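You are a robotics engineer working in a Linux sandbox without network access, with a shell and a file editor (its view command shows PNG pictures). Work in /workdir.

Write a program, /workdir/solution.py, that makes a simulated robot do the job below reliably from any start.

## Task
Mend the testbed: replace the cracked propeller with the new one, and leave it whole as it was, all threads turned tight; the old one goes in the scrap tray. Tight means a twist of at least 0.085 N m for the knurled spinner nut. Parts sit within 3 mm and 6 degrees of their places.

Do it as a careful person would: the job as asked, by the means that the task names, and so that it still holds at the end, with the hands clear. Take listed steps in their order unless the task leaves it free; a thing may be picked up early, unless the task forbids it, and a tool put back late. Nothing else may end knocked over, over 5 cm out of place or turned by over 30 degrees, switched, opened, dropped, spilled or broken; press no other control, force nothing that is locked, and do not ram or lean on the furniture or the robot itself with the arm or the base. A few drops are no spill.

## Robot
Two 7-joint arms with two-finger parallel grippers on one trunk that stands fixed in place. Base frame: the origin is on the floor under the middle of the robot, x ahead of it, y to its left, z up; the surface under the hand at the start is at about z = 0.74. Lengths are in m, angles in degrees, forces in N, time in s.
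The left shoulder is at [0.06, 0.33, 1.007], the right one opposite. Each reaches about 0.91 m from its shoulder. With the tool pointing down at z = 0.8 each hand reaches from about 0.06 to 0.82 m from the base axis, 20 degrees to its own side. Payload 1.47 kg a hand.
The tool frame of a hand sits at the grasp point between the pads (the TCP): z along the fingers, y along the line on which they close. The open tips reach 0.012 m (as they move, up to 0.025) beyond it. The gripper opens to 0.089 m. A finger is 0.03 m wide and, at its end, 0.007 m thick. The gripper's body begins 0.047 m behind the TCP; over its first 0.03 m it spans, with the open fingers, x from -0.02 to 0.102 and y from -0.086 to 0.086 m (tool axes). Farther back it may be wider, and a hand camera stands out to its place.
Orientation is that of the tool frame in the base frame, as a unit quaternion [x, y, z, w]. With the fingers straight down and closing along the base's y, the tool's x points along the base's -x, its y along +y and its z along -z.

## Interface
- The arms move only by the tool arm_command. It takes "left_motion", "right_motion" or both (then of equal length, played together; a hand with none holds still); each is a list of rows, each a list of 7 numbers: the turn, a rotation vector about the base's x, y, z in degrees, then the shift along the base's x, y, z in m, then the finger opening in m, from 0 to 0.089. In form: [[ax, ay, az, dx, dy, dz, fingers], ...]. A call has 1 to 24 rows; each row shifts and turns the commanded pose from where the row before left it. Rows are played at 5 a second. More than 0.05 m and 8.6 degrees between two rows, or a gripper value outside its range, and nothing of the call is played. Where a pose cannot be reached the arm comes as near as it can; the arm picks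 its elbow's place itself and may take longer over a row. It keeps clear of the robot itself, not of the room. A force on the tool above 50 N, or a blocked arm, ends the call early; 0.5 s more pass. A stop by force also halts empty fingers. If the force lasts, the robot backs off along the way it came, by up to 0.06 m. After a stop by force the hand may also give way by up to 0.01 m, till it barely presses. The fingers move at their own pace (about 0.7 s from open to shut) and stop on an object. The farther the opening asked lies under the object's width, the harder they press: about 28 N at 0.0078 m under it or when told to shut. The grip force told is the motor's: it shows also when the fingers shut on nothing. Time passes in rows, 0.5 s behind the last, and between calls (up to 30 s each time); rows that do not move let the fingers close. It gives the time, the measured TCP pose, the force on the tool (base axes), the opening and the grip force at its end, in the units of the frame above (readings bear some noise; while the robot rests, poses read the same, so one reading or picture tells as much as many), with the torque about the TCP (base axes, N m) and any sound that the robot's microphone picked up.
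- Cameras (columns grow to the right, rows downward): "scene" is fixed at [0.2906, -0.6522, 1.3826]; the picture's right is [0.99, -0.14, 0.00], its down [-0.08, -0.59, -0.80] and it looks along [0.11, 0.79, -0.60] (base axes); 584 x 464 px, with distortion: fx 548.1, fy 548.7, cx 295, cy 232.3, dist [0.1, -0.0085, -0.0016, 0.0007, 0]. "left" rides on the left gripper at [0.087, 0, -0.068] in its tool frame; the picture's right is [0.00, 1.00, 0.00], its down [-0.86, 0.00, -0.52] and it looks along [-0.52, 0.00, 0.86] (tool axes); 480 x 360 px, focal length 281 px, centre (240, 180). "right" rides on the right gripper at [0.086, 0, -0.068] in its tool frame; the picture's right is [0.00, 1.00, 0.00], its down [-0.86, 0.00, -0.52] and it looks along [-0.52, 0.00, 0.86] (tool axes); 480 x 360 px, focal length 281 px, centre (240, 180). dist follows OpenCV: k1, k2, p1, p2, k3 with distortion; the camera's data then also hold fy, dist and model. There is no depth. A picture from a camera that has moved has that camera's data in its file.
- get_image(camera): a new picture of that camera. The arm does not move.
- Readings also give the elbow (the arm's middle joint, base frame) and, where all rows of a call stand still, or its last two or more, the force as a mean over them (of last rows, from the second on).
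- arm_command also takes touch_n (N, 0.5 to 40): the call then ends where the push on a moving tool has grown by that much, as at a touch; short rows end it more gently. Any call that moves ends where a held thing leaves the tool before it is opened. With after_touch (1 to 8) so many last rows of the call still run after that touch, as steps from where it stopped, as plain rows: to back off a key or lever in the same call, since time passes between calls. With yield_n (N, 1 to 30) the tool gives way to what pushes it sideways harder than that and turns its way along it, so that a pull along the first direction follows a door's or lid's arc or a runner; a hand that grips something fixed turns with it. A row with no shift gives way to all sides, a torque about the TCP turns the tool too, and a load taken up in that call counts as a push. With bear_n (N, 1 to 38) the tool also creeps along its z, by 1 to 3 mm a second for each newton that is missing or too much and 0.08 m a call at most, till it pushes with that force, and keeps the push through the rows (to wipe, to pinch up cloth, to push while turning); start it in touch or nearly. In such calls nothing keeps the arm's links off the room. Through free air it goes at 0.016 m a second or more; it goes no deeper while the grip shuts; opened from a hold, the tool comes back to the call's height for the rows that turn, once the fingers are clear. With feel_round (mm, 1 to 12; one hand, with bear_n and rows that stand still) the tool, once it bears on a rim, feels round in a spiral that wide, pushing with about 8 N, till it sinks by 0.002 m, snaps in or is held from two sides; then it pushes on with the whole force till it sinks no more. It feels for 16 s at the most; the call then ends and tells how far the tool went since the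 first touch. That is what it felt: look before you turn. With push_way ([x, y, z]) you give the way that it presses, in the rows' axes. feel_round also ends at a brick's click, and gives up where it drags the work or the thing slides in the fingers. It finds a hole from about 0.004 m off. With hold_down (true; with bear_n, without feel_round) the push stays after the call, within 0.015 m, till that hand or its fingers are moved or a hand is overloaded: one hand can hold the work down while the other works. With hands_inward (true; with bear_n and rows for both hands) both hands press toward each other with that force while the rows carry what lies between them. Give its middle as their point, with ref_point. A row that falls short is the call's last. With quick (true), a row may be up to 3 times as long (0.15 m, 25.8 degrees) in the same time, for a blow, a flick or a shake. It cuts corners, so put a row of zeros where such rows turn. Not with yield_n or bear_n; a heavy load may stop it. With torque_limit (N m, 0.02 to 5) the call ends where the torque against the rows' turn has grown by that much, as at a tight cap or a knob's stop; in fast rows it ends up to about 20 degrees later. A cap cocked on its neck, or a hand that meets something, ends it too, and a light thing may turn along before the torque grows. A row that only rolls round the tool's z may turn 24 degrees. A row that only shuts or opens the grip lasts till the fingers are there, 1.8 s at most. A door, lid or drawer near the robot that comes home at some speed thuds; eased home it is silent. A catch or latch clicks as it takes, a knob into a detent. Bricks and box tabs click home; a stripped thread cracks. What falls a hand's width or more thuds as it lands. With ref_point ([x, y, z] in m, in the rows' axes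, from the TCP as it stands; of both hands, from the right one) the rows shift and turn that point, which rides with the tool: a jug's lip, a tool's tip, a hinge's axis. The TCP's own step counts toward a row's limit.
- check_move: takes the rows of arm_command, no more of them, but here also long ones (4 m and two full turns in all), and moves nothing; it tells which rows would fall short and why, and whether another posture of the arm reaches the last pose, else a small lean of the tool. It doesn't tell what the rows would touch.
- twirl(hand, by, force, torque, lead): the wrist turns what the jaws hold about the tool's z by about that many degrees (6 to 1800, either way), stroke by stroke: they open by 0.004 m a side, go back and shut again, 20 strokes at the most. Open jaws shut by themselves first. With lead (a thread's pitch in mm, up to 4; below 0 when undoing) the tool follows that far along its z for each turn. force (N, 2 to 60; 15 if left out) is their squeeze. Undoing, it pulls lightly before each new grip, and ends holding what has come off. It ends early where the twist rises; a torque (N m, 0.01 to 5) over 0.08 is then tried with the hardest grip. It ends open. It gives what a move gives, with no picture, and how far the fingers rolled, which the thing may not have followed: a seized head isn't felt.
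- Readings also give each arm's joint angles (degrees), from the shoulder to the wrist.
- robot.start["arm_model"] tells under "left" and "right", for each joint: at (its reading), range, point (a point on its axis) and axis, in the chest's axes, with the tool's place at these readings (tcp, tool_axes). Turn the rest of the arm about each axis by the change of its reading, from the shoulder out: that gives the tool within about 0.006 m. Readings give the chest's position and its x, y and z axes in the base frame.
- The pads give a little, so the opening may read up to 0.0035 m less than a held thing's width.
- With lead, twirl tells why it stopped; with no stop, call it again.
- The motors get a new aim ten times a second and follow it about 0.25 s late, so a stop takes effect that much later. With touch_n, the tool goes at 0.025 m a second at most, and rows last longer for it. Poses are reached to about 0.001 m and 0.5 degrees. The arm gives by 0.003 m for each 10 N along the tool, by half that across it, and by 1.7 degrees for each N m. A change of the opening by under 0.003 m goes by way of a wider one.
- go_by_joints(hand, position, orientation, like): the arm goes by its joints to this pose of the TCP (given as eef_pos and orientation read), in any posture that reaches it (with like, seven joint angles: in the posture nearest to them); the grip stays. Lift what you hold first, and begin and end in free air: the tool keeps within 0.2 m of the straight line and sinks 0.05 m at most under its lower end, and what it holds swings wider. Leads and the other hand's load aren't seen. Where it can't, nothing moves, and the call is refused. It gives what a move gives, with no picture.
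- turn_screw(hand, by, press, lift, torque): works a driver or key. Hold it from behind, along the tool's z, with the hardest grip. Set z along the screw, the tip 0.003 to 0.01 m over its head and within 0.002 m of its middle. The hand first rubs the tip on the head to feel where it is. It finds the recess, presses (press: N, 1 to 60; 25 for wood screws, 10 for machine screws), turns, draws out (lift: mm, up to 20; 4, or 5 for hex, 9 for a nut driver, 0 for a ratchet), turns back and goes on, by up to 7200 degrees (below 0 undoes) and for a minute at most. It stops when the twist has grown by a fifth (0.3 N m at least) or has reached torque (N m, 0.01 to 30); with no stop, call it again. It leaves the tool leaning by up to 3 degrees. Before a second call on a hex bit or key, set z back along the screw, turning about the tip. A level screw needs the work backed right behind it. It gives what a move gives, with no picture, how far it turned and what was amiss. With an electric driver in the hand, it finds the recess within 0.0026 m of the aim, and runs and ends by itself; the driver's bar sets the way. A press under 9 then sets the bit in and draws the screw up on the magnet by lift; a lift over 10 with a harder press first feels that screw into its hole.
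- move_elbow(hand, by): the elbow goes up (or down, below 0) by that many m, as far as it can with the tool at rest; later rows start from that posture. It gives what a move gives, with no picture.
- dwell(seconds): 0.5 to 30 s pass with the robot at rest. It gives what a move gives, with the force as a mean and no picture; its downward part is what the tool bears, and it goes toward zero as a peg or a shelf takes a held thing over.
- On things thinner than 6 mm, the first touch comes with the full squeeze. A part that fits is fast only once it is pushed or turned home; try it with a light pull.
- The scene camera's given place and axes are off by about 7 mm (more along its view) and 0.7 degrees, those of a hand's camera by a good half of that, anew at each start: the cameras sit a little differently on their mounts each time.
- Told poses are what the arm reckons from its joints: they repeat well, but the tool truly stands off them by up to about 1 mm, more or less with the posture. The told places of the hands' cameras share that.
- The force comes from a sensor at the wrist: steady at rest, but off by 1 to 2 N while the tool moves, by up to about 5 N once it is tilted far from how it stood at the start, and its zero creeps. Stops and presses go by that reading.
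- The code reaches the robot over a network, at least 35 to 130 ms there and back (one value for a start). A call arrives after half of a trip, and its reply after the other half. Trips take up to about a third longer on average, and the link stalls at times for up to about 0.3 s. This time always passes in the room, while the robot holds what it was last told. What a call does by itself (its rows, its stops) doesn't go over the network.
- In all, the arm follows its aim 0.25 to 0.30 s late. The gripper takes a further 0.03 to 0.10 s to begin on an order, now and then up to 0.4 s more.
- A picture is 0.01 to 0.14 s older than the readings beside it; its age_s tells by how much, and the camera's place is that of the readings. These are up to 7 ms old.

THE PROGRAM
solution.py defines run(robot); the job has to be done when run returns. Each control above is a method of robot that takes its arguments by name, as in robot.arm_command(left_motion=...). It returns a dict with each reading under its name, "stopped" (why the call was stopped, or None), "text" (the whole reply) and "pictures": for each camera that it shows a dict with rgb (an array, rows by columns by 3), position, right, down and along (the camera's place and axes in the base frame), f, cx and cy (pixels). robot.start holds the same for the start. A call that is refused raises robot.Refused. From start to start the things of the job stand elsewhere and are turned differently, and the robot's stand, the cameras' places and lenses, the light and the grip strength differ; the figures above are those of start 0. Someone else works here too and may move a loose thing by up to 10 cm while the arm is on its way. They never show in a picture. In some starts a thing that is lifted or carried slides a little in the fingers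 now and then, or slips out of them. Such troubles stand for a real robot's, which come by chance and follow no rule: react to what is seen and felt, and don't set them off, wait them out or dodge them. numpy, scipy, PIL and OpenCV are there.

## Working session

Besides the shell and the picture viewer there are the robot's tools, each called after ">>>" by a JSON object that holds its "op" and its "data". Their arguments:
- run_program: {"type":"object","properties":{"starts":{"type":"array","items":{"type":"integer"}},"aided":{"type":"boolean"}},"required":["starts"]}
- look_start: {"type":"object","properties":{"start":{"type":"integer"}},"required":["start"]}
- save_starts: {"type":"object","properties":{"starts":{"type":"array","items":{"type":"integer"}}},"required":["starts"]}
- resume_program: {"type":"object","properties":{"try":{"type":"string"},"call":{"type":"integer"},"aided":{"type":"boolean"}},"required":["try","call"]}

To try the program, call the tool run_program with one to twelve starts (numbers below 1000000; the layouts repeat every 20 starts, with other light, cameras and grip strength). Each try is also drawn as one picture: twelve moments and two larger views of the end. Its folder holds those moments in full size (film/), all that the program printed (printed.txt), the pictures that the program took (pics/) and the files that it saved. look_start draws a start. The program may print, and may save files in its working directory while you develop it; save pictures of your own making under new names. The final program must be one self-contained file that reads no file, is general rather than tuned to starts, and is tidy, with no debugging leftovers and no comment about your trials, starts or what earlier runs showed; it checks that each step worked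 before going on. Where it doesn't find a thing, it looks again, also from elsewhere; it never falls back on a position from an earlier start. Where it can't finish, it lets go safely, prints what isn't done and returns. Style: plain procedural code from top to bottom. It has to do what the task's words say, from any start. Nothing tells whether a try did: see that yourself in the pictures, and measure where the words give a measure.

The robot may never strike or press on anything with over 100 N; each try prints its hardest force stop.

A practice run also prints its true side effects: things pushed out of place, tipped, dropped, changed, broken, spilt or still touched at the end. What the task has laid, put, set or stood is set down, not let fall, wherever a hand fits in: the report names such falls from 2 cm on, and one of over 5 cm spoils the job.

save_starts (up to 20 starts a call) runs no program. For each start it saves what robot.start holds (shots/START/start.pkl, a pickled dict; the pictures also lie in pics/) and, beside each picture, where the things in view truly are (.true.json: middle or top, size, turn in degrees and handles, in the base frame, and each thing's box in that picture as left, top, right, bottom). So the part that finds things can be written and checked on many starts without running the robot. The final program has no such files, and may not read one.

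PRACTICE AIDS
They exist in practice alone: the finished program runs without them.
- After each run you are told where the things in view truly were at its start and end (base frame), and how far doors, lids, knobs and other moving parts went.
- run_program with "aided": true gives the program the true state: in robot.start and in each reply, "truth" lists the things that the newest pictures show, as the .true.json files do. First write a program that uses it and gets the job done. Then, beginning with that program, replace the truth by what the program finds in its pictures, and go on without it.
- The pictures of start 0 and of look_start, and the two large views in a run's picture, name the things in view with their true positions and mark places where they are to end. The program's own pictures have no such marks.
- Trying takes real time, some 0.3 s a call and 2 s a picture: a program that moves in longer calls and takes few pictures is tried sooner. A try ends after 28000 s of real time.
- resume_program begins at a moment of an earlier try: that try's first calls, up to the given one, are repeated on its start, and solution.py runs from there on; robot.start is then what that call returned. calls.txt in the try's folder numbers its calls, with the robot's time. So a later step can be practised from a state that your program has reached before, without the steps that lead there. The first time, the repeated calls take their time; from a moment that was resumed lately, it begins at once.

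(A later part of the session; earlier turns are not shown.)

View /tmp/m_scene.png

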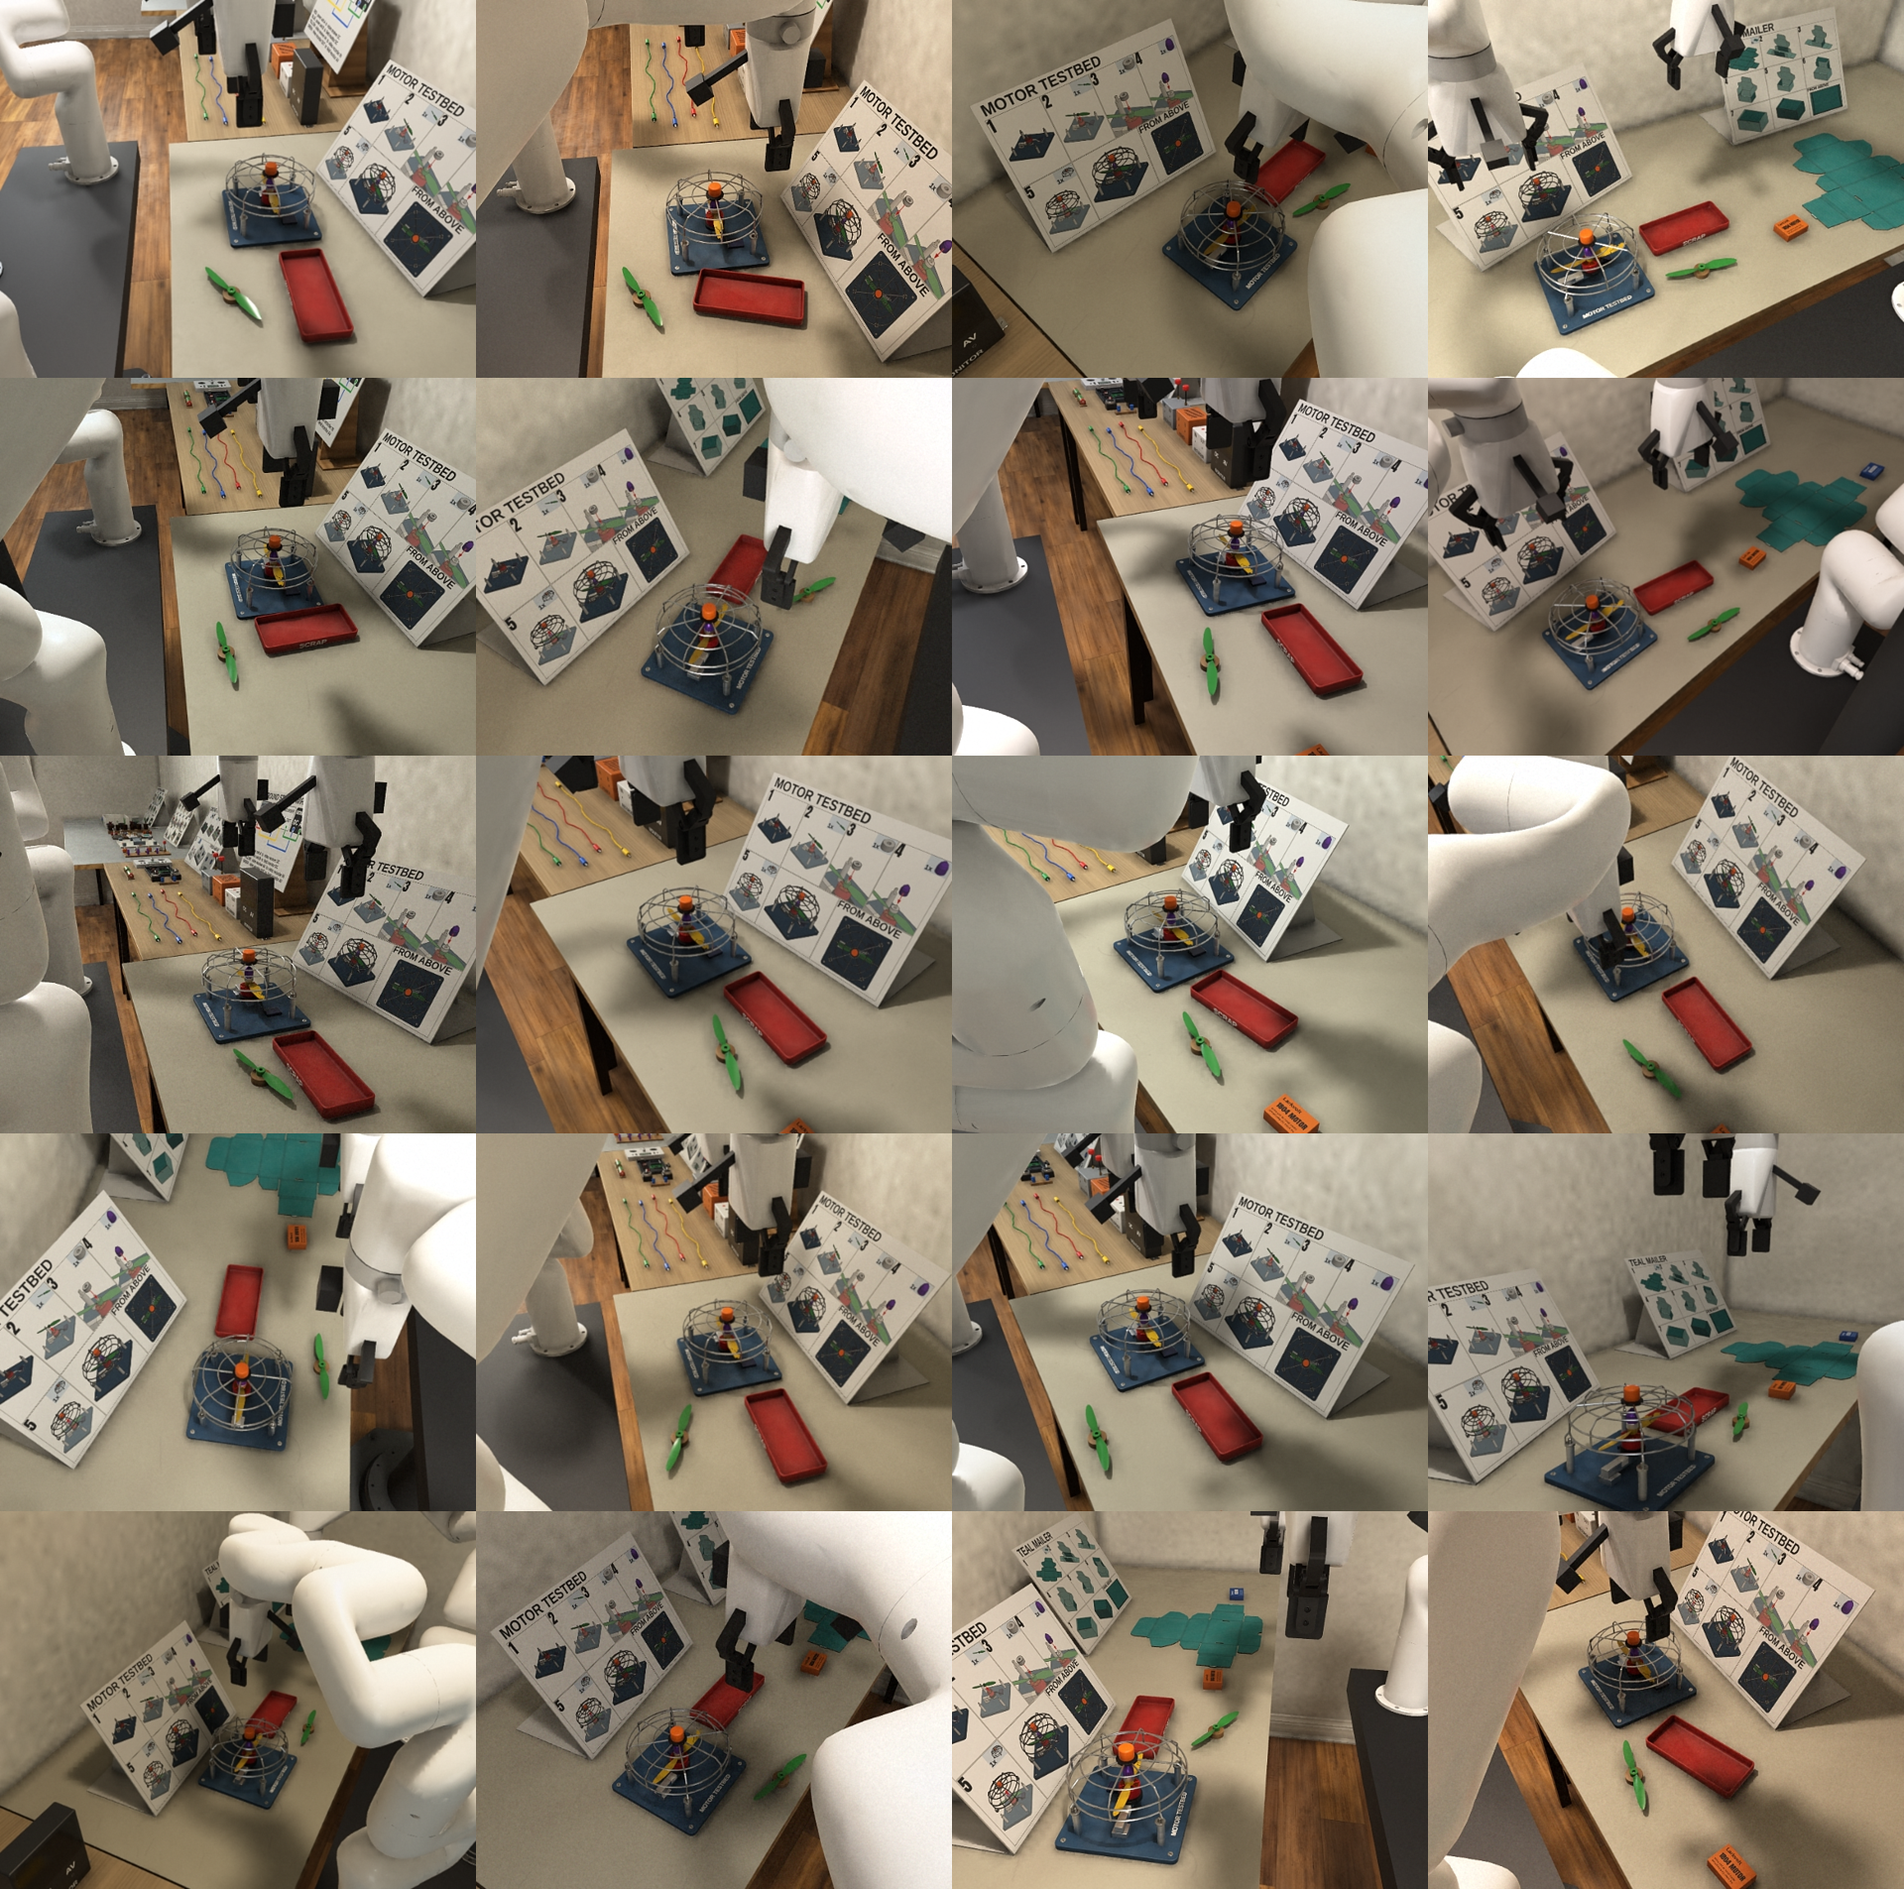

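View /tmp/m_right.png

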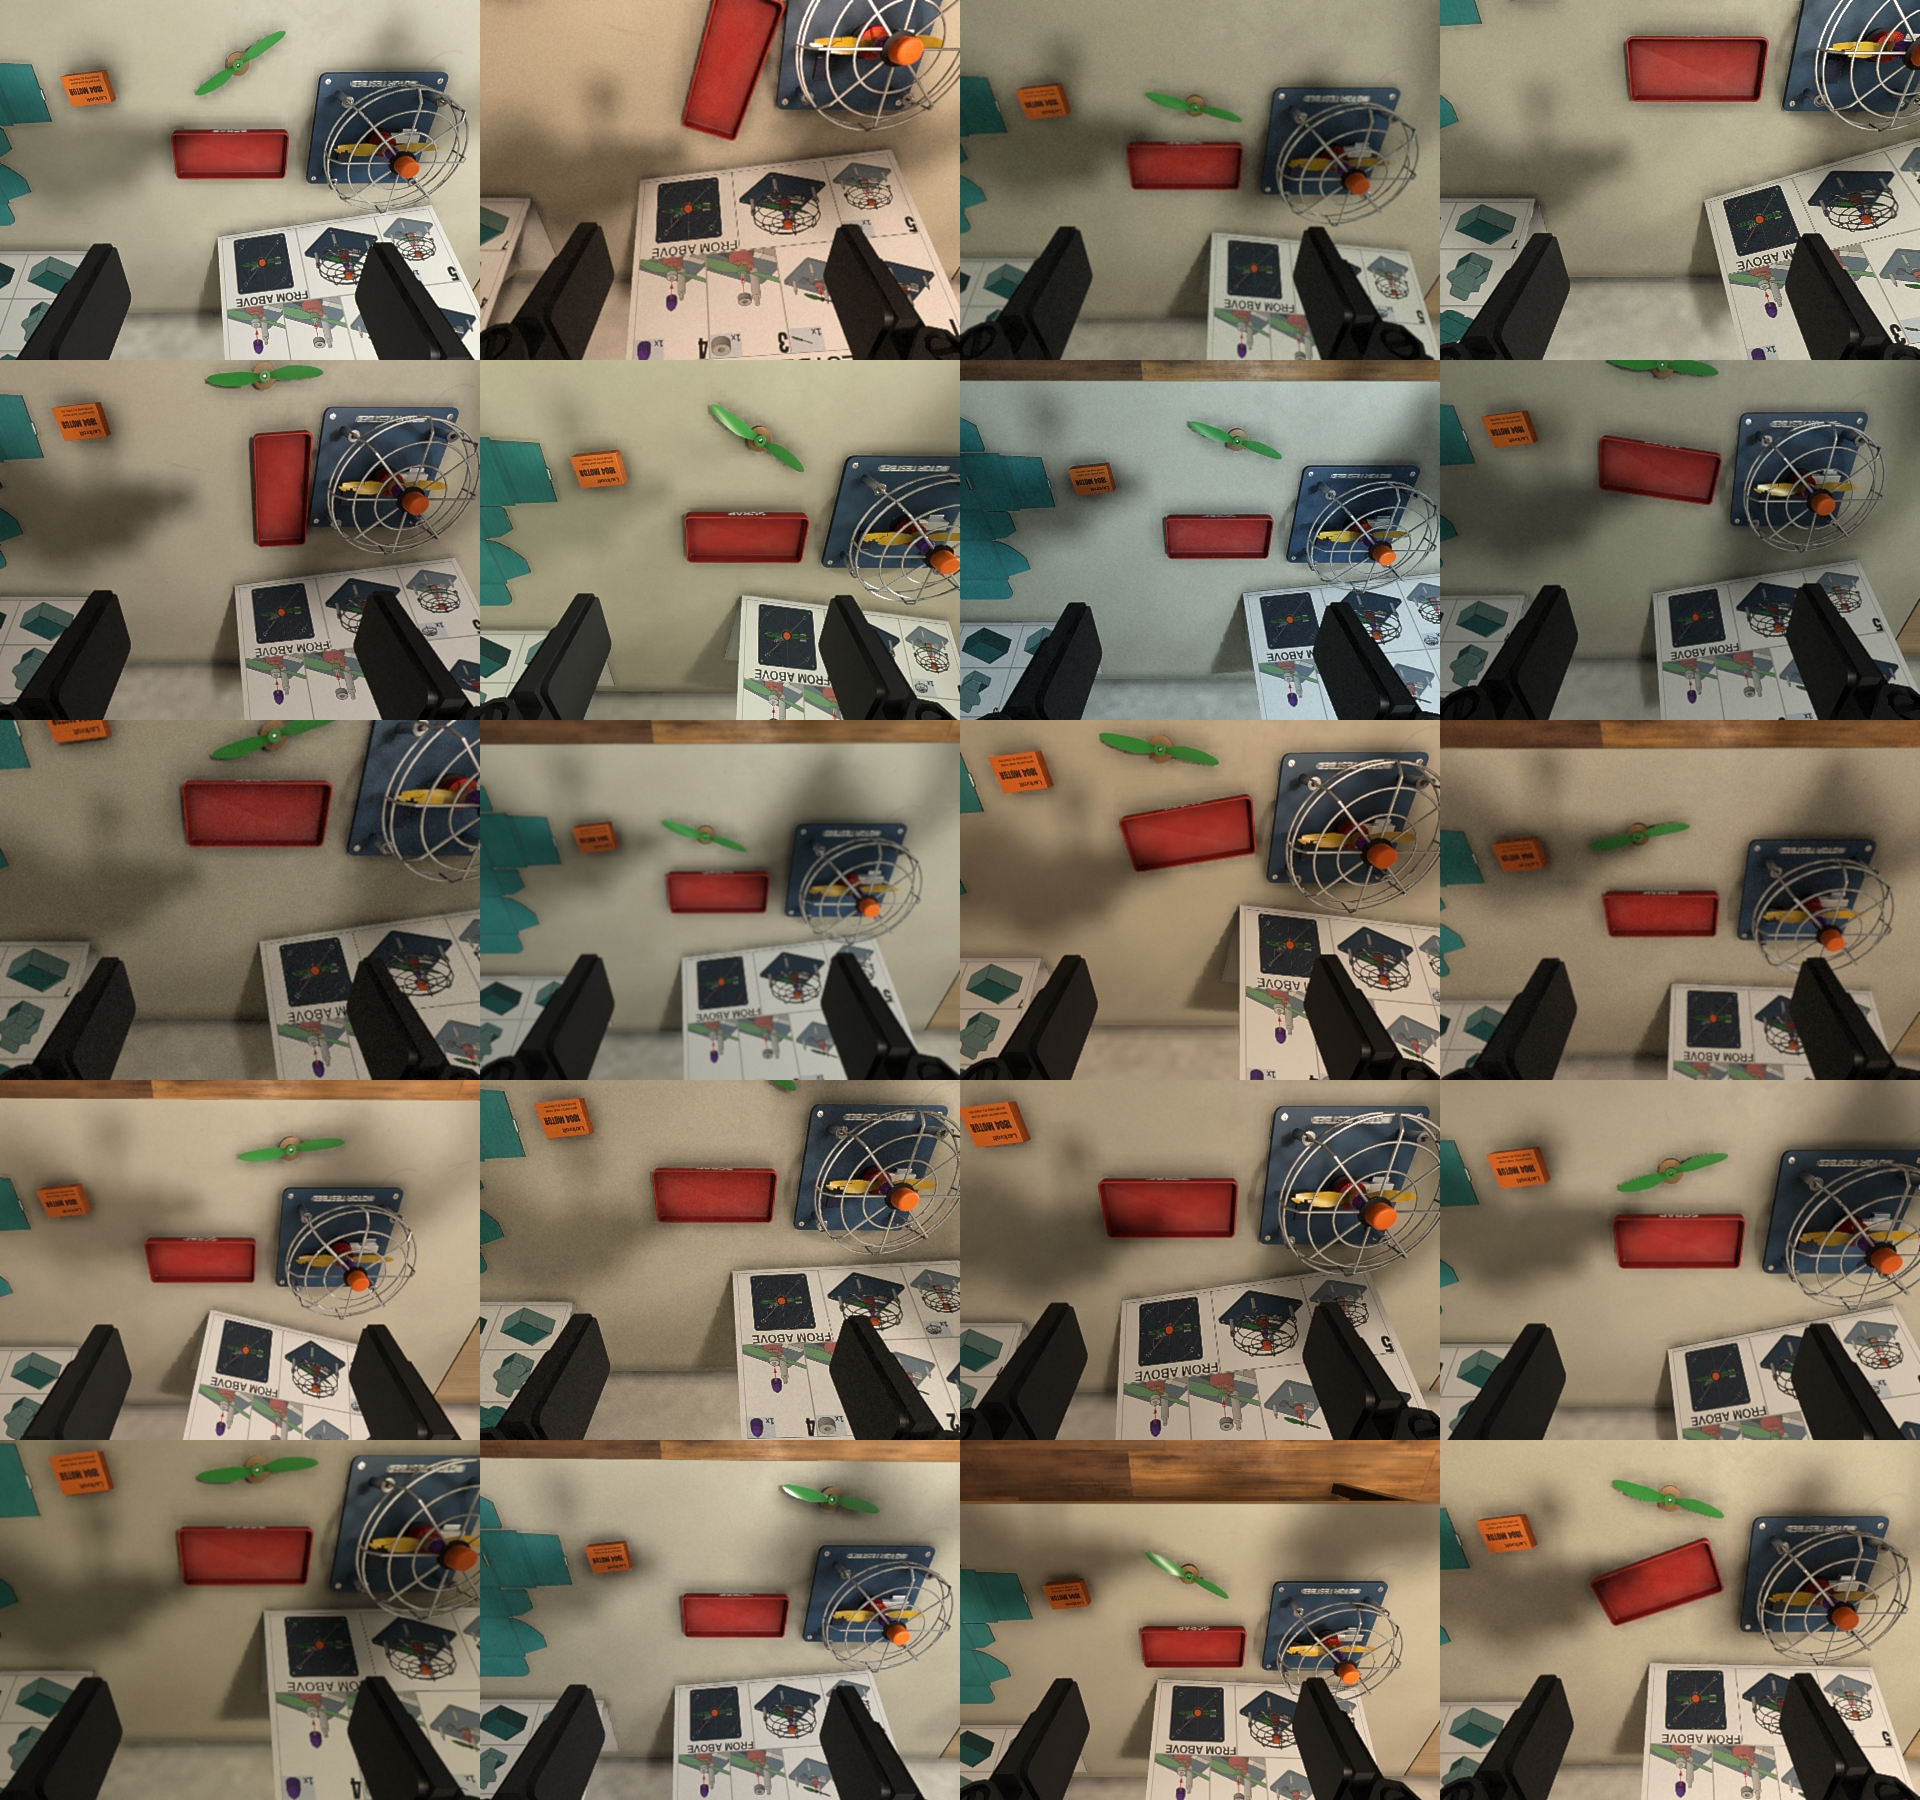

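```bash
mkdir -p /workdir/dev; cd /workdir; cat > dev/base.py <<'EOF'
import pickle
import numpy as np
import cv2
from scipy.spatial.transform import Rotation as Rot

DOWN = Rot.from_quat([0, 1, 0, 0])
S = {}

def note(r):
    S['r'] = r
    return r

def pose(hand):
    r = S['r']
    return np.array(r[hand + '_eef_pos']), Rot.from_quat(r[hand + '_orientation'])

def ori(yaw=0, pitch=0):
    return Rot.from_euler('z', yaw, degrees=True) * Rot.from_euler('y', -pitch, degrees=True) * DOWN

def goto(robot, hand, pos, R=None, grip=None, step=0.04, turn=8.0, **kw):
    p, Q = pose(hand)
    if grip is not None:
        S[hand] = grip
    g = S.get(hand, 0.089)
    d = np.array(pos) - p
    rv = np.zeros(3) if R is None else (R * Q.inv()).as_rotvec(degrees=True)
    n = max(1, int(np.ceil(max(np.linalg.norm(d) / step, np.linalg.norm(rv) / turn))))
    rows = [[*map(float, rv / n), *map(float, d / n), g]] * n
    while rows:
        r = note(robot.arm_command(**{hand + '_motion': rows[:24]}, **kw))
        rows = rows[24:]
        if r['stopped']:
            print('stopped', r['stopped'])
            break
    return r

def snap(robot, cam, name):
    r = robot.get_image(camera=cam)
    p = dict(r['pictures'][cam])
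    for k in S['r']:
        if k.startswith(('left_', 'right_')):
            p[k] = S['r'][k]
    pickle.dump(p, open(name + '.pkl', 'wb'))
    cv2.imwrite(name + '.png', p['rgb'][..., ::-1])
    return p

def look_from(robot, hand, target, dist, yaw, pitch):
    R = ori(yaw, pitch)
    cam = np.array(target) - dist * R.apply([-0.517, 0, 0.856])
    return goto(robot, hand, cam - R.apply([0.087, 0, -0.068]), R)

def truth(r, name):
    for t in r['truth']:
        if t['name'] == name:
            return t
EOF
cat dev/base.py > solution.py; cat >> solution.py <<'EOF'

def run(robot):
    note(robot.start)
    print(robot.start.keys())
    print(robot.start['truth'])
    c = np.array([0.463, 0.1, 0.8])
    r = goto(robot, 'right', [0.35, -0.3, 1.1])
    print(r.keys(), r['text'])
    r = goto(robot, 'left', [0.45, 0.12, 1.05], ori(0, 25))
    print(r['text'])
    snap(robot, 'left', 'a0')
    goto(robot, 'left', [0.55, 0.15, 1.0], ori(0, 25))
    snap(robot, 'left', 'a1')
    goto(robot, 'left', [0.57, 0.0, 1.0], ori(0, 25))
    snap(robot, 'left', 'a2')
    goto(robot, 'left', [0.463, 0.1, 0.96], ori(0, 0))
    snap(robot, 'left', 'a3')
    goto(robot, 'left', [0.463, 0.1, 0.90], ori(0, 0))
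    snap(robot, 'left', 'a4')
    goto(robot, 'left', [0.463, 0.1, 1.0], ori(0, 0))
    goto(robot, 'left', [0.50, 0.1, 0.97], ori(0, -30))
    snap(robot, 'left', 'a5')
    goto(robot, 'left', [0.30, 0.1, 0.97], ori(0, 0))
    goto(robot, 'left', [0.33, 0.1, 0.83], ori(0, 30))
    snap(robot, 'left', 'a6')
    goto(robot, 'left', [0.30, 0.1, 0.97], ori(0, 0))
EOF
```

```text
(no output)
```

>>> {"op": "run_program", "data": {"starts": [0], "aided": true}}

```text
start 0: the program ran to its end; ended at 18 s after 18 calls; force stops 0; side effects: none; picture: runs/002_start0/film.png
truly, at the start (base frame, m): new propeller middle [0.355, -0.116, 0.756], turned -57.0 degrees; thick washer middle [0.463, 0.1, 0.815], turned -90.0 degrees; wire guard middle [0.463, 0.1, 0.833], turned -90.0 degrees; knurled spinner nut middle [0.463, 0.1, 0.83], turned -90.0 degrees; cracked propeller middle [0.463, 0.1, 0.806], turned -90.0 degrees; scrap top [0.498, -0.13, 0.744], turned -90.0 degrees; propeller block middle [0.355, -0.116, 0.748], turned -57.0 degrees; scrap tray middle [0.498, -0.13, 0.751], turned -90.0 degrees; motor carton middle [0.388, -0.34, 0.75], turned -84.0 degrees
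truly, at the end (base frame, m): new propeller middle [0.355, -0.116, 0.756], turned -57.0 degrees; thick washer middle [0.463, 0.1, 0.815], turned -90.0 degrees; wire guard middle [0.463, 0.1, 0.833], turned -90.0 degrees; knurled spinner nut middle [0.463, 0.1, 0.83], turned -90.0 degrees; cracked propeller middle [0.463, 0.1, 0.806], turned -90.0 degrees; scrap top [0.498, -0.13, 0.744], turned -90.0 degrees; propeller block middle [0.355, -0.116, 0.748], turned -57.0 degrees; motor carton middle [0.388, -0.34, 0.75], turned -84.0 degrees; scrap tray middle [0.498, -0.13, 0.751], turned -90.0 degrees; teal mailer left inner wall middle [0.399, -0.449, 0.741], turned to -0.0 degrees (shut 90.0, open 0.0); teal mailer left wall top middle [0.399, -0.482, 0.741], turned to -0.0 degrees (shut 90.0, open 0.0); teal mailer left outer wall middle [0.399, -0.516, 0.741], turned to -0.0 degrees (shut 90.0, open 0.0); teal mailer left front ear middle [0.321, -0.529, 0.741], turned to -0.0 degrees (shut 90.0, open 0.0); teal mailer left back ear middle [0.477, -0.529, 0.741], turned to 0.0 degrees (shut 90.0, open 0.0)
truly, parts that move: teal mailer left inner wall turns from 90 (shut) to 0 (open) degrees: -0 at the start, -0 to -0 on the way, -0 at the end; teal mailer left wall top turns from 90 (shut) to 0 (open) degrees: -0 at the start, -0 to -0 on the way, -0 at the end; teal mailer left outer wall turns from 90 (shut) to 0 (open) degrees: -0 at the start, -0 to -0 on the way, -0 at the end; teal mailer left back ear turns from 90 (shut) to 0 (open) degrees: 0 at the start, 0 to 0 on the way, 0 at the end; teal mailer left front ear turns from 90 (shut) to 0 (open) degrees: -0 at the start, -0 to -0 on the way, -0 at the end
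 'top': [0.498, -0.13, 0.744], 'size': [0.184, 0.079], 'yaw': -90.0}, {'name': 'propeller block', 'centre': [0.355, -0.116, 0.748], 'size': [0.032, 0.032, 0.017], 'yaw': -57.0, 'tilt': 0, 'foot_top_z': [0.74, 0.757]}, {'name': 'scrap tray', 'centre': [0.498, -0.13, 0.751], 'size': [0.19, 0.085, 0.022], 'yaw': -90.0, 'tilt': 0, 'foot_top_z': [0.74, 0.762]}, {'name': 'motor carton', 'centre': [0.388, -0.34, 0.75], 'size': [0.062, 0.044, 0.02], 'yaw': -84.0, 'tilt': 0, 'foot_top_z': [0.74, 0.76]}]
dict_keys(['stopped', 'text', 'clock', 'left_eef_pos', 'left_orientation', 'left_ft_force', 'left_ft_torque', 'left_grip_width', 'left_grasp_force', 'left_joint angles', 'left_elbow', 'right_eef_pos', 'right_orientation', 'right_ft_force', 'right_ft_torque', 'right_grip_width', 'right_grasp_force', 'right_joint angles', 'right_elbow', "right joints allow a turn about the tool's z of", 'chest position', 'chest axes', 'truth', 'pictures']) clock: 2.4
left_eef_pos: [0.3463, 0.1827, 1.1048]
left_orientation: [0.0, 1.0, 0.0, 0.0]
left_ft_force: [0.1, 0.1, 0.0]
left_ft_torque: [-0.02, 0.03, 0.0]
left_grip_width: 0.0888
left_grasp_force: 0.0
left_joint angles: [62.5, -33.7, -24.4, 121.5, -13.2, 89.8, -138.1]
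left_elbow: [0.023, 0.4491, 1.2769]
right_eef_pos: [0.3508, -0.2994, 1.1]
right_orientation: [0.0, 1.0, 0.0, -0.001]
right_ft_force: [0.0, 0.0, -0.1]
right_ft_torque: [0.0, 0.0, -0.01]
right_grip_width: 0.0888
right_grasp_force: 0.0
right_joint angles: [46.2, -41.2, -25.6, 125.8, -16.6, 92.4, -154.3]
right_elbow: [-0.033, -0.4591, 1.2591]
right joints allow a turn about the tool's z of: [360.0, -90.0]
chest position: [0.0, 0.0001, 1.007]
chest axes: [[1.0, 0.0, 0.0], [0.0, 1.0, 0.0], [0.0, 0.0, 1.0]]
clock: 3.9
left_eef_pos: [0.4497, 0.119, 1.0498]
left_orientation: [0.002, 0.977, 0.0, 0.213]
left_ft_force: [0.5, 0.0, 0.6]
left_ft_torque: [0.0, 0.12, -0.01]
left_grip_width: 0.0888
left_grasp_force: 0.1
left_joint angles: [59.6, -24.2, -22.0, 131.9, -29.6, 54.0, -128.2]
left_elbow: [0.039, 0.4051, 1.294]
right_eef_pos: [0.3508, -0.2994, 1.1001]
right_orientation: [0.0, 1.0, 0.0, 0.0]
right_ft_force: [-0.2, -0.1, -0.2]
right_ft_torque: [0.02, -0.01, -0.01]
right_grip_width: 0.0888
right_grasp_force: 0.0
right_joint angles: [46.2, -41.2, -25.6, 125.9, -16.6, 92.4, -154.3]
right_elbow: [-0.033, -0.4591, 1.2591]
left joints allow a turn about the tool's z of: [70.0, -360.0]
chest position: [0.0, 0.0002, 1.007]
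chest axes: [[1.0, 0.0, 0.0], [0.0, 1.0, 0.0], [0.0, 0.0, 1.0]]
```

```bash
cd /workdir; ls runs/002_start0 runs/002_start0/*/; cat runs/002_start0/calls.txt | cut -c1-200; cat > dev/mont.py <<'EOF'
import sys, cv2, numpy as np
# usage: mont.py out cols scale rot files...
out, cols, sc, rot = sys.argv[1], int(sys.argv[2]), float(sys.argv[3]), int(sys.argv[4])
ims=[]
for f in sys.argv[5:]:
    i=cv2.imread(f)
    if rot: i=i[::-1,::-1]
    i=cv2.resize(i,None,fx=sc,fy=sc,interpolation=cv2.INTER_CUBIC)
    if ims and i.shape!=ims[0].shape: i=cv2.resize(i,ims[0].shape[1::-1])
    cv2.putText(i,f.split('/')[-1],(4,14),0,0.45,(0,255,255),1)
    ims.append(i)
while len(ims)%cols: ims.append(np.zeros_like(ims[0]))
cv2.imwrite(out,np.vstack([np.hstack(ims[k:k+cols]) for k in range(0,len(ims),cols)]))
EOF
python3 dev/mont.py /tmp/a.png 2 1.8 1 runs/002_start0/a[0-3].png; python3 dev/mont.py /tmp/b.png 2 1.8 1 runs/002_start0/a[4-6].png
```

```text
runs/002_start0:
a0.pkl
a0.png
a1.pkl
a1.png
a2.pkl
a2.png
a3.pkl
a3.png
a4.pkl
a4.png
a5.pkl
a5.png
a6.pkl
a6.png
calls.txt
film
film.png
pics
printed.txt
solution.py

runs/002_start0/film/:
00_0s.png
01_0s.png
02_5s.png
03_5s.png
04_5s.png
05_11s.png
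06_11s.png
07_16s.png
08_16s.png
09_16s.png
10_18s.png
11_18s.png

runs/002_start0/pics/:
000_left.json
000_left.png
000_right.json
000_right.png
000_scene.json
000_scene.png
003_left.json
003_left.png
006_left.json
006_left.png
008_left.json
008_left.png
010_left.json
010_left.png
012_left.json
012_left.png
016_left.json
016_left.png
020_left.json
020_left.png
1 2.4 s arm_command
2 3.9 s arm_command
3 4.0 s get_image
4 5.3 s arm_command
5 5.5 s get_image
6 7.0 s arm_command
7 7.1 s get_image
8 8.6 s arm_command
9 8.8 s get_image
10 9.9 s arm_command
11 10.0 s get_image
12 11.3 s arm_command
13 12.8 s arm_command
14 13.0 s get_image
15 14.9 s arm_command
16 16.4 s arm_command
17 16.5 s get_image
18 18.2 s arm_command
```

View /tmp/a.png

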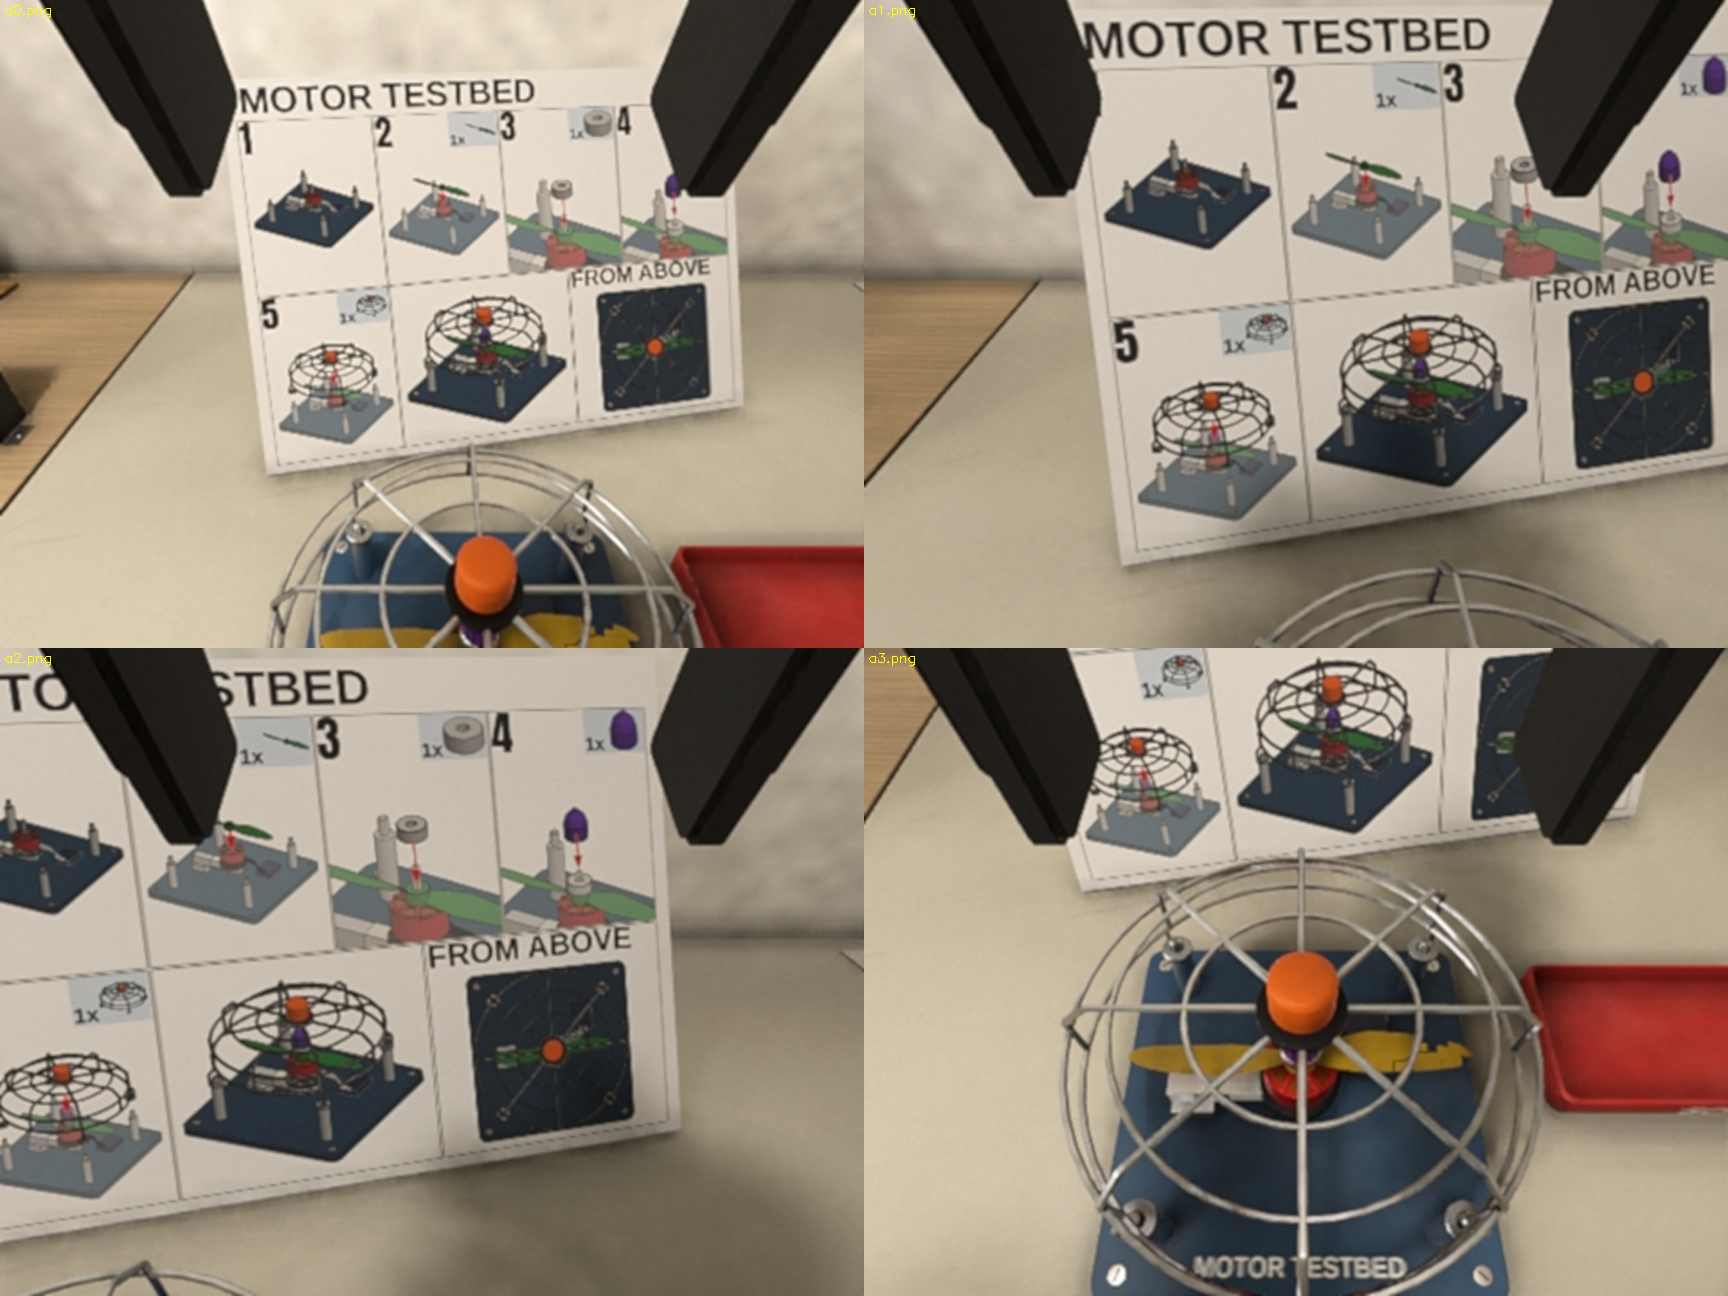

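View /tmp/b.png

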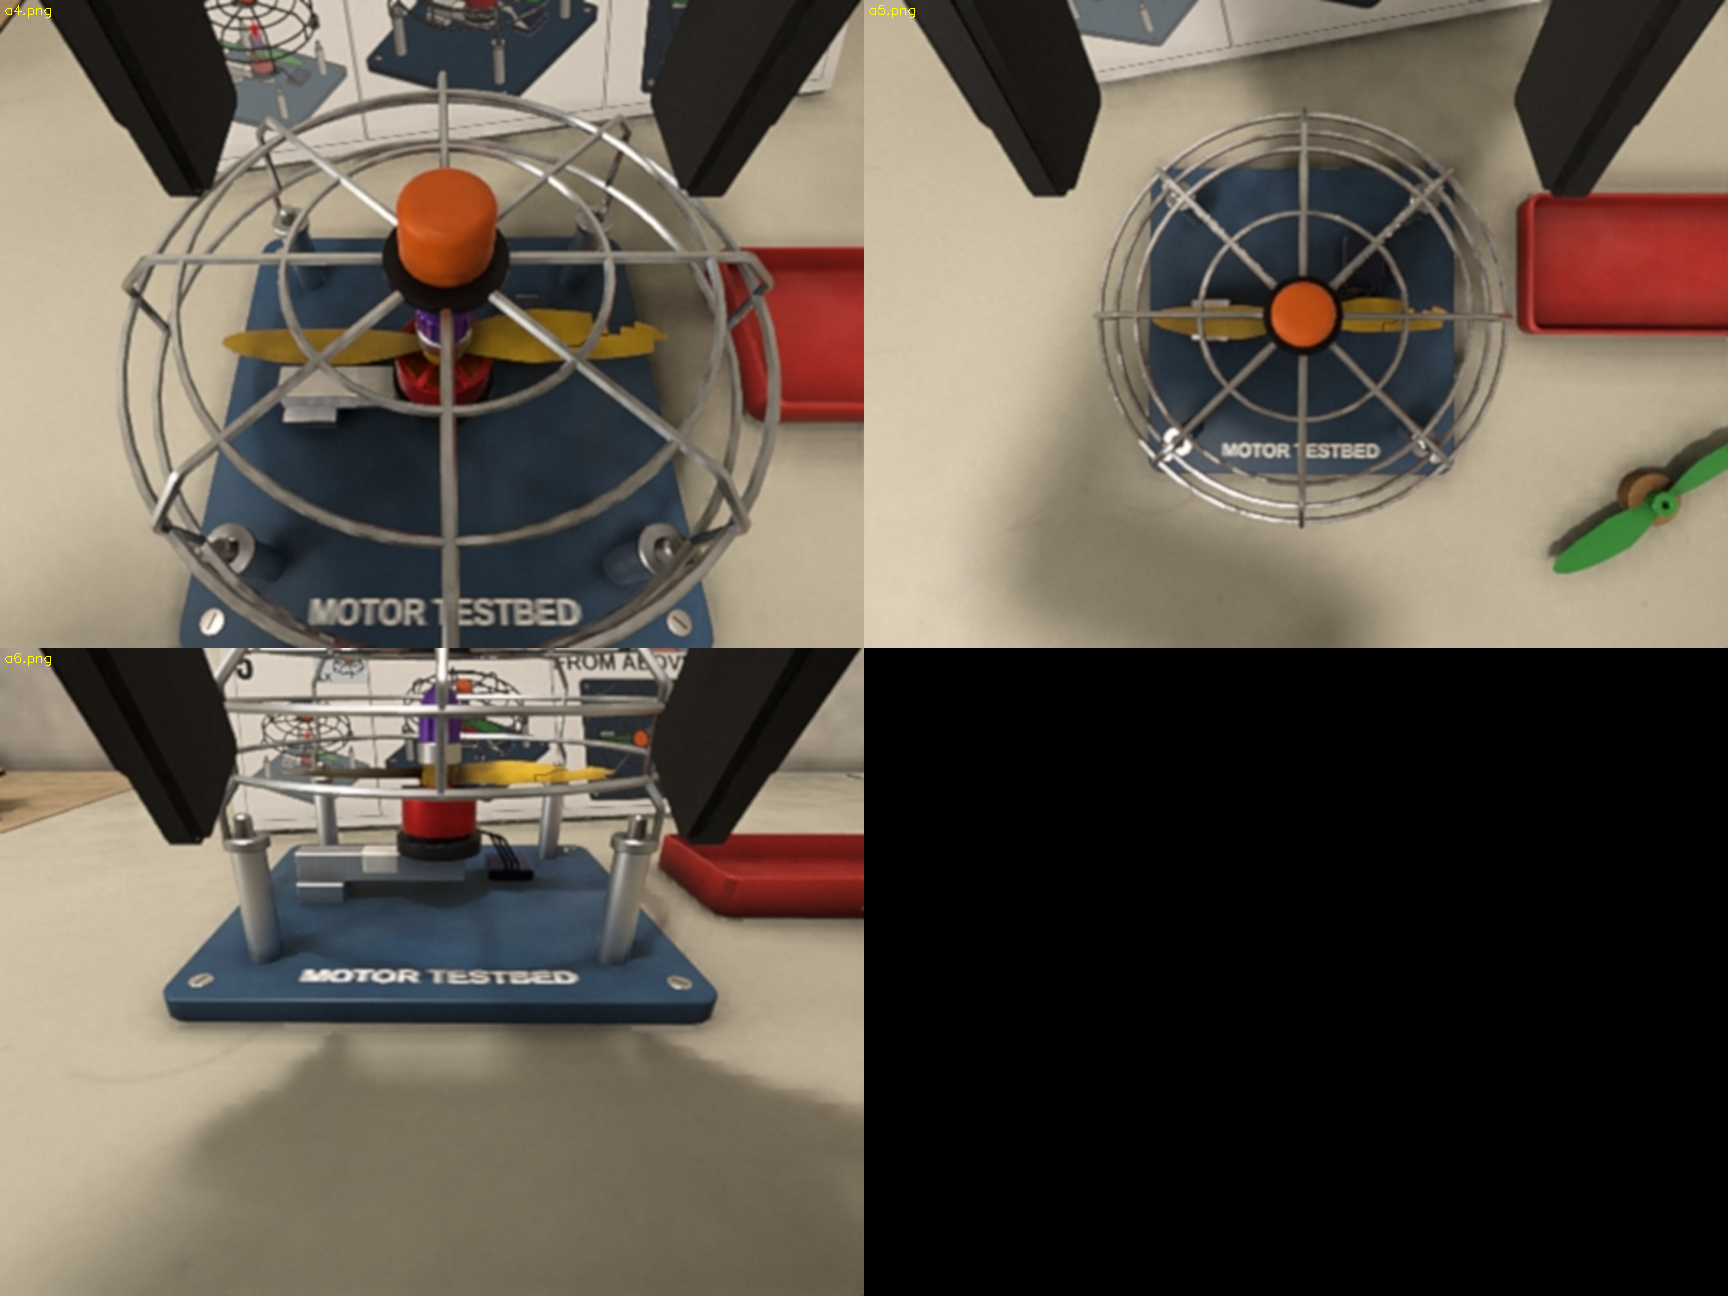

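```bash
cd /workdir; cat >> dev/base.py <<'EOF'

def show(tag, hand, r=None):
    r = r or S['r']
    extra = [l for l in r['text'].split('\n') if not l.startswith(('left_', 'right_', 'chest', 'clock', 'left joints', 'right joints'))]
    print(tag, 't', r['clock'], r[hand + '_eef_pos'], 'F', r[hand + '_ft_force'], 'T', r[hand + '_ft_torque'], 'w', r[hand + '_grip_width'], r[hand + '_grasp_force'], extra)

def grip(robot, hand, g):
    S[hand] = g
    return note(robot.arm_command(**{hand + '_motion': [[0, 0, 0, 0, 0, 0, g]]}))

def tr(*names):
    for n in names:
        t = truth(S['r'], n)
        print('    ', n, t and (t['centre'], t['yaw'], t['tilt']))
EOF
cat dev/base.py > solution.py; cat >> solution.py <<'EOF'

def run(robot):
    note(robot.start)
    c = np.array([0.463, 0.1, 0.0])
    up = np.array([0, 0, 1.0])
    goto(robot, 'right', [0.35, -0.3, 1.1])
    for g in [0.089, 0.04, 0.03, 0.018, 0.0]:
        goto(robot, 'left', [0.40, 0.30, 0.78], ori(0, 0), g)
        grip(robot, 'left', g)
        snap(robot, 'left', f'g{int(g*1000)}')
        goto(robot, 'left', [0.40, 0.30, 0.745], touch_n=2, step=0.002)
        show(f'touch {g}', 'left')
    goto(robot, 'left', [0.40, 0.30, 0.95], ori(0, 0), 0.05)
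    goto(robot, 'left', c + up * 0.95)
    goto(robot, 'left', c + up * 0.88, ori(0, 0))
    show('at knob', 'left')
    grip(robot, 'left', 0)
    show('grip', 'left')
    snap(robot, 'left', 'b0')
    for k in range(4):
        goto(robot, 'left', c + up * (0.884 + 0.004 * k))
        show('lift', 'left')
    goto(robot, 'left', c + up * 0.96)
    show('lift', 'left')
    snap(robot, 'left', 'b1')
    tr('wire guard')
    goto(robot, 'left', c + [0, 0.21, 0.96])
    goto(robot, 'left', c + [0, 0.21, 0.84])
    goto(robot, 'left', c + [0, 0.21, 0.81], touch_n=2, step=0.002)
    show('down', 'left')
    snap(robot, 'left', 'b2')
    tr('wire guard')
    grip(robot, 'left', 0.06)
    goto(robot, 'left', c + [0, 0.21, 1.0])
    snap(robot, 'left', 'b3')
    tr('wire guard')
    goto(robot, 'left', [0.35, 0.4, 1.05])
    goto(robot, 'right', c + up * 1.0)
    goto(robot, 'right', c + up * 0.90, ori(0, 0), 0.04)
    snap(robot, 'right', 'b4')
    goto(robot, 'right', c + up * 0.846, ori(0, 0))
    snap(robot, 'right', 'b5')
    grip(robot, 'right', 0.012)
    show('nut', 'right')
    snap(robot, 'right', 'b6')
EOF
```

```text
(no output)
```

>>> {"op": "run_program", "data": {"starts": [0], "aided": true}}

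```text
start 0: the program ran to its end; ended at 59 s after 47 calls; force stops 0; side effects: ts nut is still touched; picture: runs/003_start0/film.png
truly, at the start (base frame, m): new propeller middle [0.355, -0.116, 0.756], turned -57.0 degrees; thick washer middle [0.463, 0.1, 0.815], turned -90.0 degrees; wire guard middle [0.463, 0.1, 0.833], turned -90.0 degrees; knurled spinner nut middle [0.463, 0.1, 0.83], turned -90.0 degrees; cracked propeller middle [0.463, 0.1, 0.806], turned -90.0 degrees; scrap top [0.498, -0.13, 0.744], turned -90.0 degrees; propeller block middle [0.355, -0.116, 0.748], turned -57.0 degrees; scrap tray middle [0.498, -0.13, 0.751], turned -90.0 degrees; motor carton middle [0.388, -0.34, 0.75], turned -84.0 degrees
truly, at the end (base frame, m): new propeller middle [0.355, -0.116, 0.756], turned -57.0 degrees; thick washer middle [0.463, 0.1, 0.815], turned -90.0 degrees; wire guard middle [0.464, 0.31, 0.781], turned -90.0 degrees; knurled spinner nut middle [0.463, 0.1, 0.83], turned -90.0 degrees; cracked propeller middle [0.463, 0.1, 0.806], turned -90.0 degrees; scrap top [0.498, -0.13, 0.744], turned -90.0 degrees; scrap tray middle [0.498, -0.13, 0.751], turned -90.0 degrees; propeller block middle [0.355, -0.116, 0.748], turned -57.0 degrees; testbed leaflet middle [0.743, 0.063, 0.873], turned -79.0 degrees; blue plug middle [0.415, 0.537, 0.746], turned -180.0 degrees; green plug middle [0.36, 0.57, 0.746], turned -180.0 degrees; yellow plug middle [0.525, 0.52, 0.746], turned -180.0 degrees; red plug middle [0.47, 0.582, 0.746], turned -180.0 degrees
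truly, parts that move: teal mailer left inner wall turns from 90 (shut) to 0 (open) degrees: -0 at the start, -0 to -0 on the way, -0 at the end; teal mailer left wall top turns from 90 (shut) to 0 (open) degrees: -0 at the start, -0 to -0 on the way, -0 at the end; teal mailer left outer wall turns from 90 (shut) to 0 (open) degrees: -0 at the start, -0 to -0 on the way, -0 at the end; teal mailer left back ear turns from 90 (shut) to 0 (open) degrees: 0 at the start, 0 to 0 on the way, 0 at the end
d pose now lies on the row's line, as far along as the tool got
touch 0.03 t 19.8 [0.4003, 0.3003, 0.7652] F [0.2, 0.2, -0.1] T [-0.02, 0.03, 0.0] w 0.03 0.0 ["stopped in row 10 (left hand): the force on the tool changed by as much as was asked; the commanded pose now lies on the row's line, as far along as the tool got"]
stopped stopped in row 9 (left hand): the force on the tool changed by as much as was asked; the commanded pose now lies on the row's line, as far along as the tool got
touch 0.018 t 24.2 [0.4001, 0.3001, 0.7653] F [0.3, 0.1, 0.3] T [-0.02, 0.05, 0.01] w 0.018 0.1 ["stopped in row 9 (left hand): the force on the tool changed by as much as was asked; the commanded pose now lies on the row's line, as far along as the tool got"]
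stopped stopped in row 10 (left hand): the force on the tool changed by as much as was asked; the commanded pose now lies on the row's line, as far along as the tool got
touch 0.0 t 29.4 [0.4002, 0.3001, 0.7645] F [0.2, 0.2, -0.1] T [-0.02, 0.05, 0.01] w 0.0 22.5 ["stopped in row 10 (left hand): the force on the tool changed by as much as was asked; the commanded pose now lies on the row's line, as far along as the tool got"]
at knob t 34.2 [0.4626, 0.0997, 0.8798] F [0.3, 0.1, 0.2] T [-0.02, 0.05, 0.01] w 0.05 0.0 []
grip t 35.5 [0.4624, 0.0996, 0.8797] F [0.3, 0.3, -0.3] T [0.07, 0.08, -0.01] w 0.024 27.9 []
lift t 36.5 [0.4628, 0.1006, 0.8837] F [0.1, -0.1, -1.1] T [-0.03, 0.07, -0.03] w 0.024 27.8 []
lift t 37.4 [0.4625, 0.0998, 0.8886] F [0.3, 0.2, -1.4] T [-0.03, 0.06, -0.01] w 0.024 28.6 []
lift t 38.3 [0.4639, 0.0999, 0.8921] F [0.4, 0.1, -1.1] T [-0.01, 0.07, 0.0] w 0.024 28.1 []
lift t 39.1 [0.462, 0.1002, 0.8958] F [0.6, 0.0, -1.2] T [0.0, 0.1, 0.0] w 0.024 28.0 []
lift t 40.2 [0.4634, 0.1005, 0.9601] F [0.3, -0.1, -1.5] T [0.02, 0.07, 0.0] w 0.024 27.9 []
     wire guard ([0.464, 0.101, 0.913], -90.0, 0)
stopped stopped in row 8 (left hand): the force on the tool changed by as much as was asked; the commanded pose now lies on the row's line, as far along as the tool got
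down t 46.2 [0.4639, 0.3104, 0.8278] F [0.6, 0.2, -1.0] T [-0.04, 0.1, 0.0] w 0.024 27.9 ["stopped in row 8 (left hand): the force on the tool changed by as much as was asked; the commanded pose now lies on the row's line, as far along as the tool got"]
     wire guard ([0.464, 0.311, 0.781], -90.0, 0)
     wire guard ([0.464, 0.31, 0.781], -90.0, 0)
nut t 59.0 [0.4625, 0.0999, 0.8464] F [0.0, 0.7, 0.1] T [-0.04, 0.0, 0.0] w 0.018 16.4 []
```

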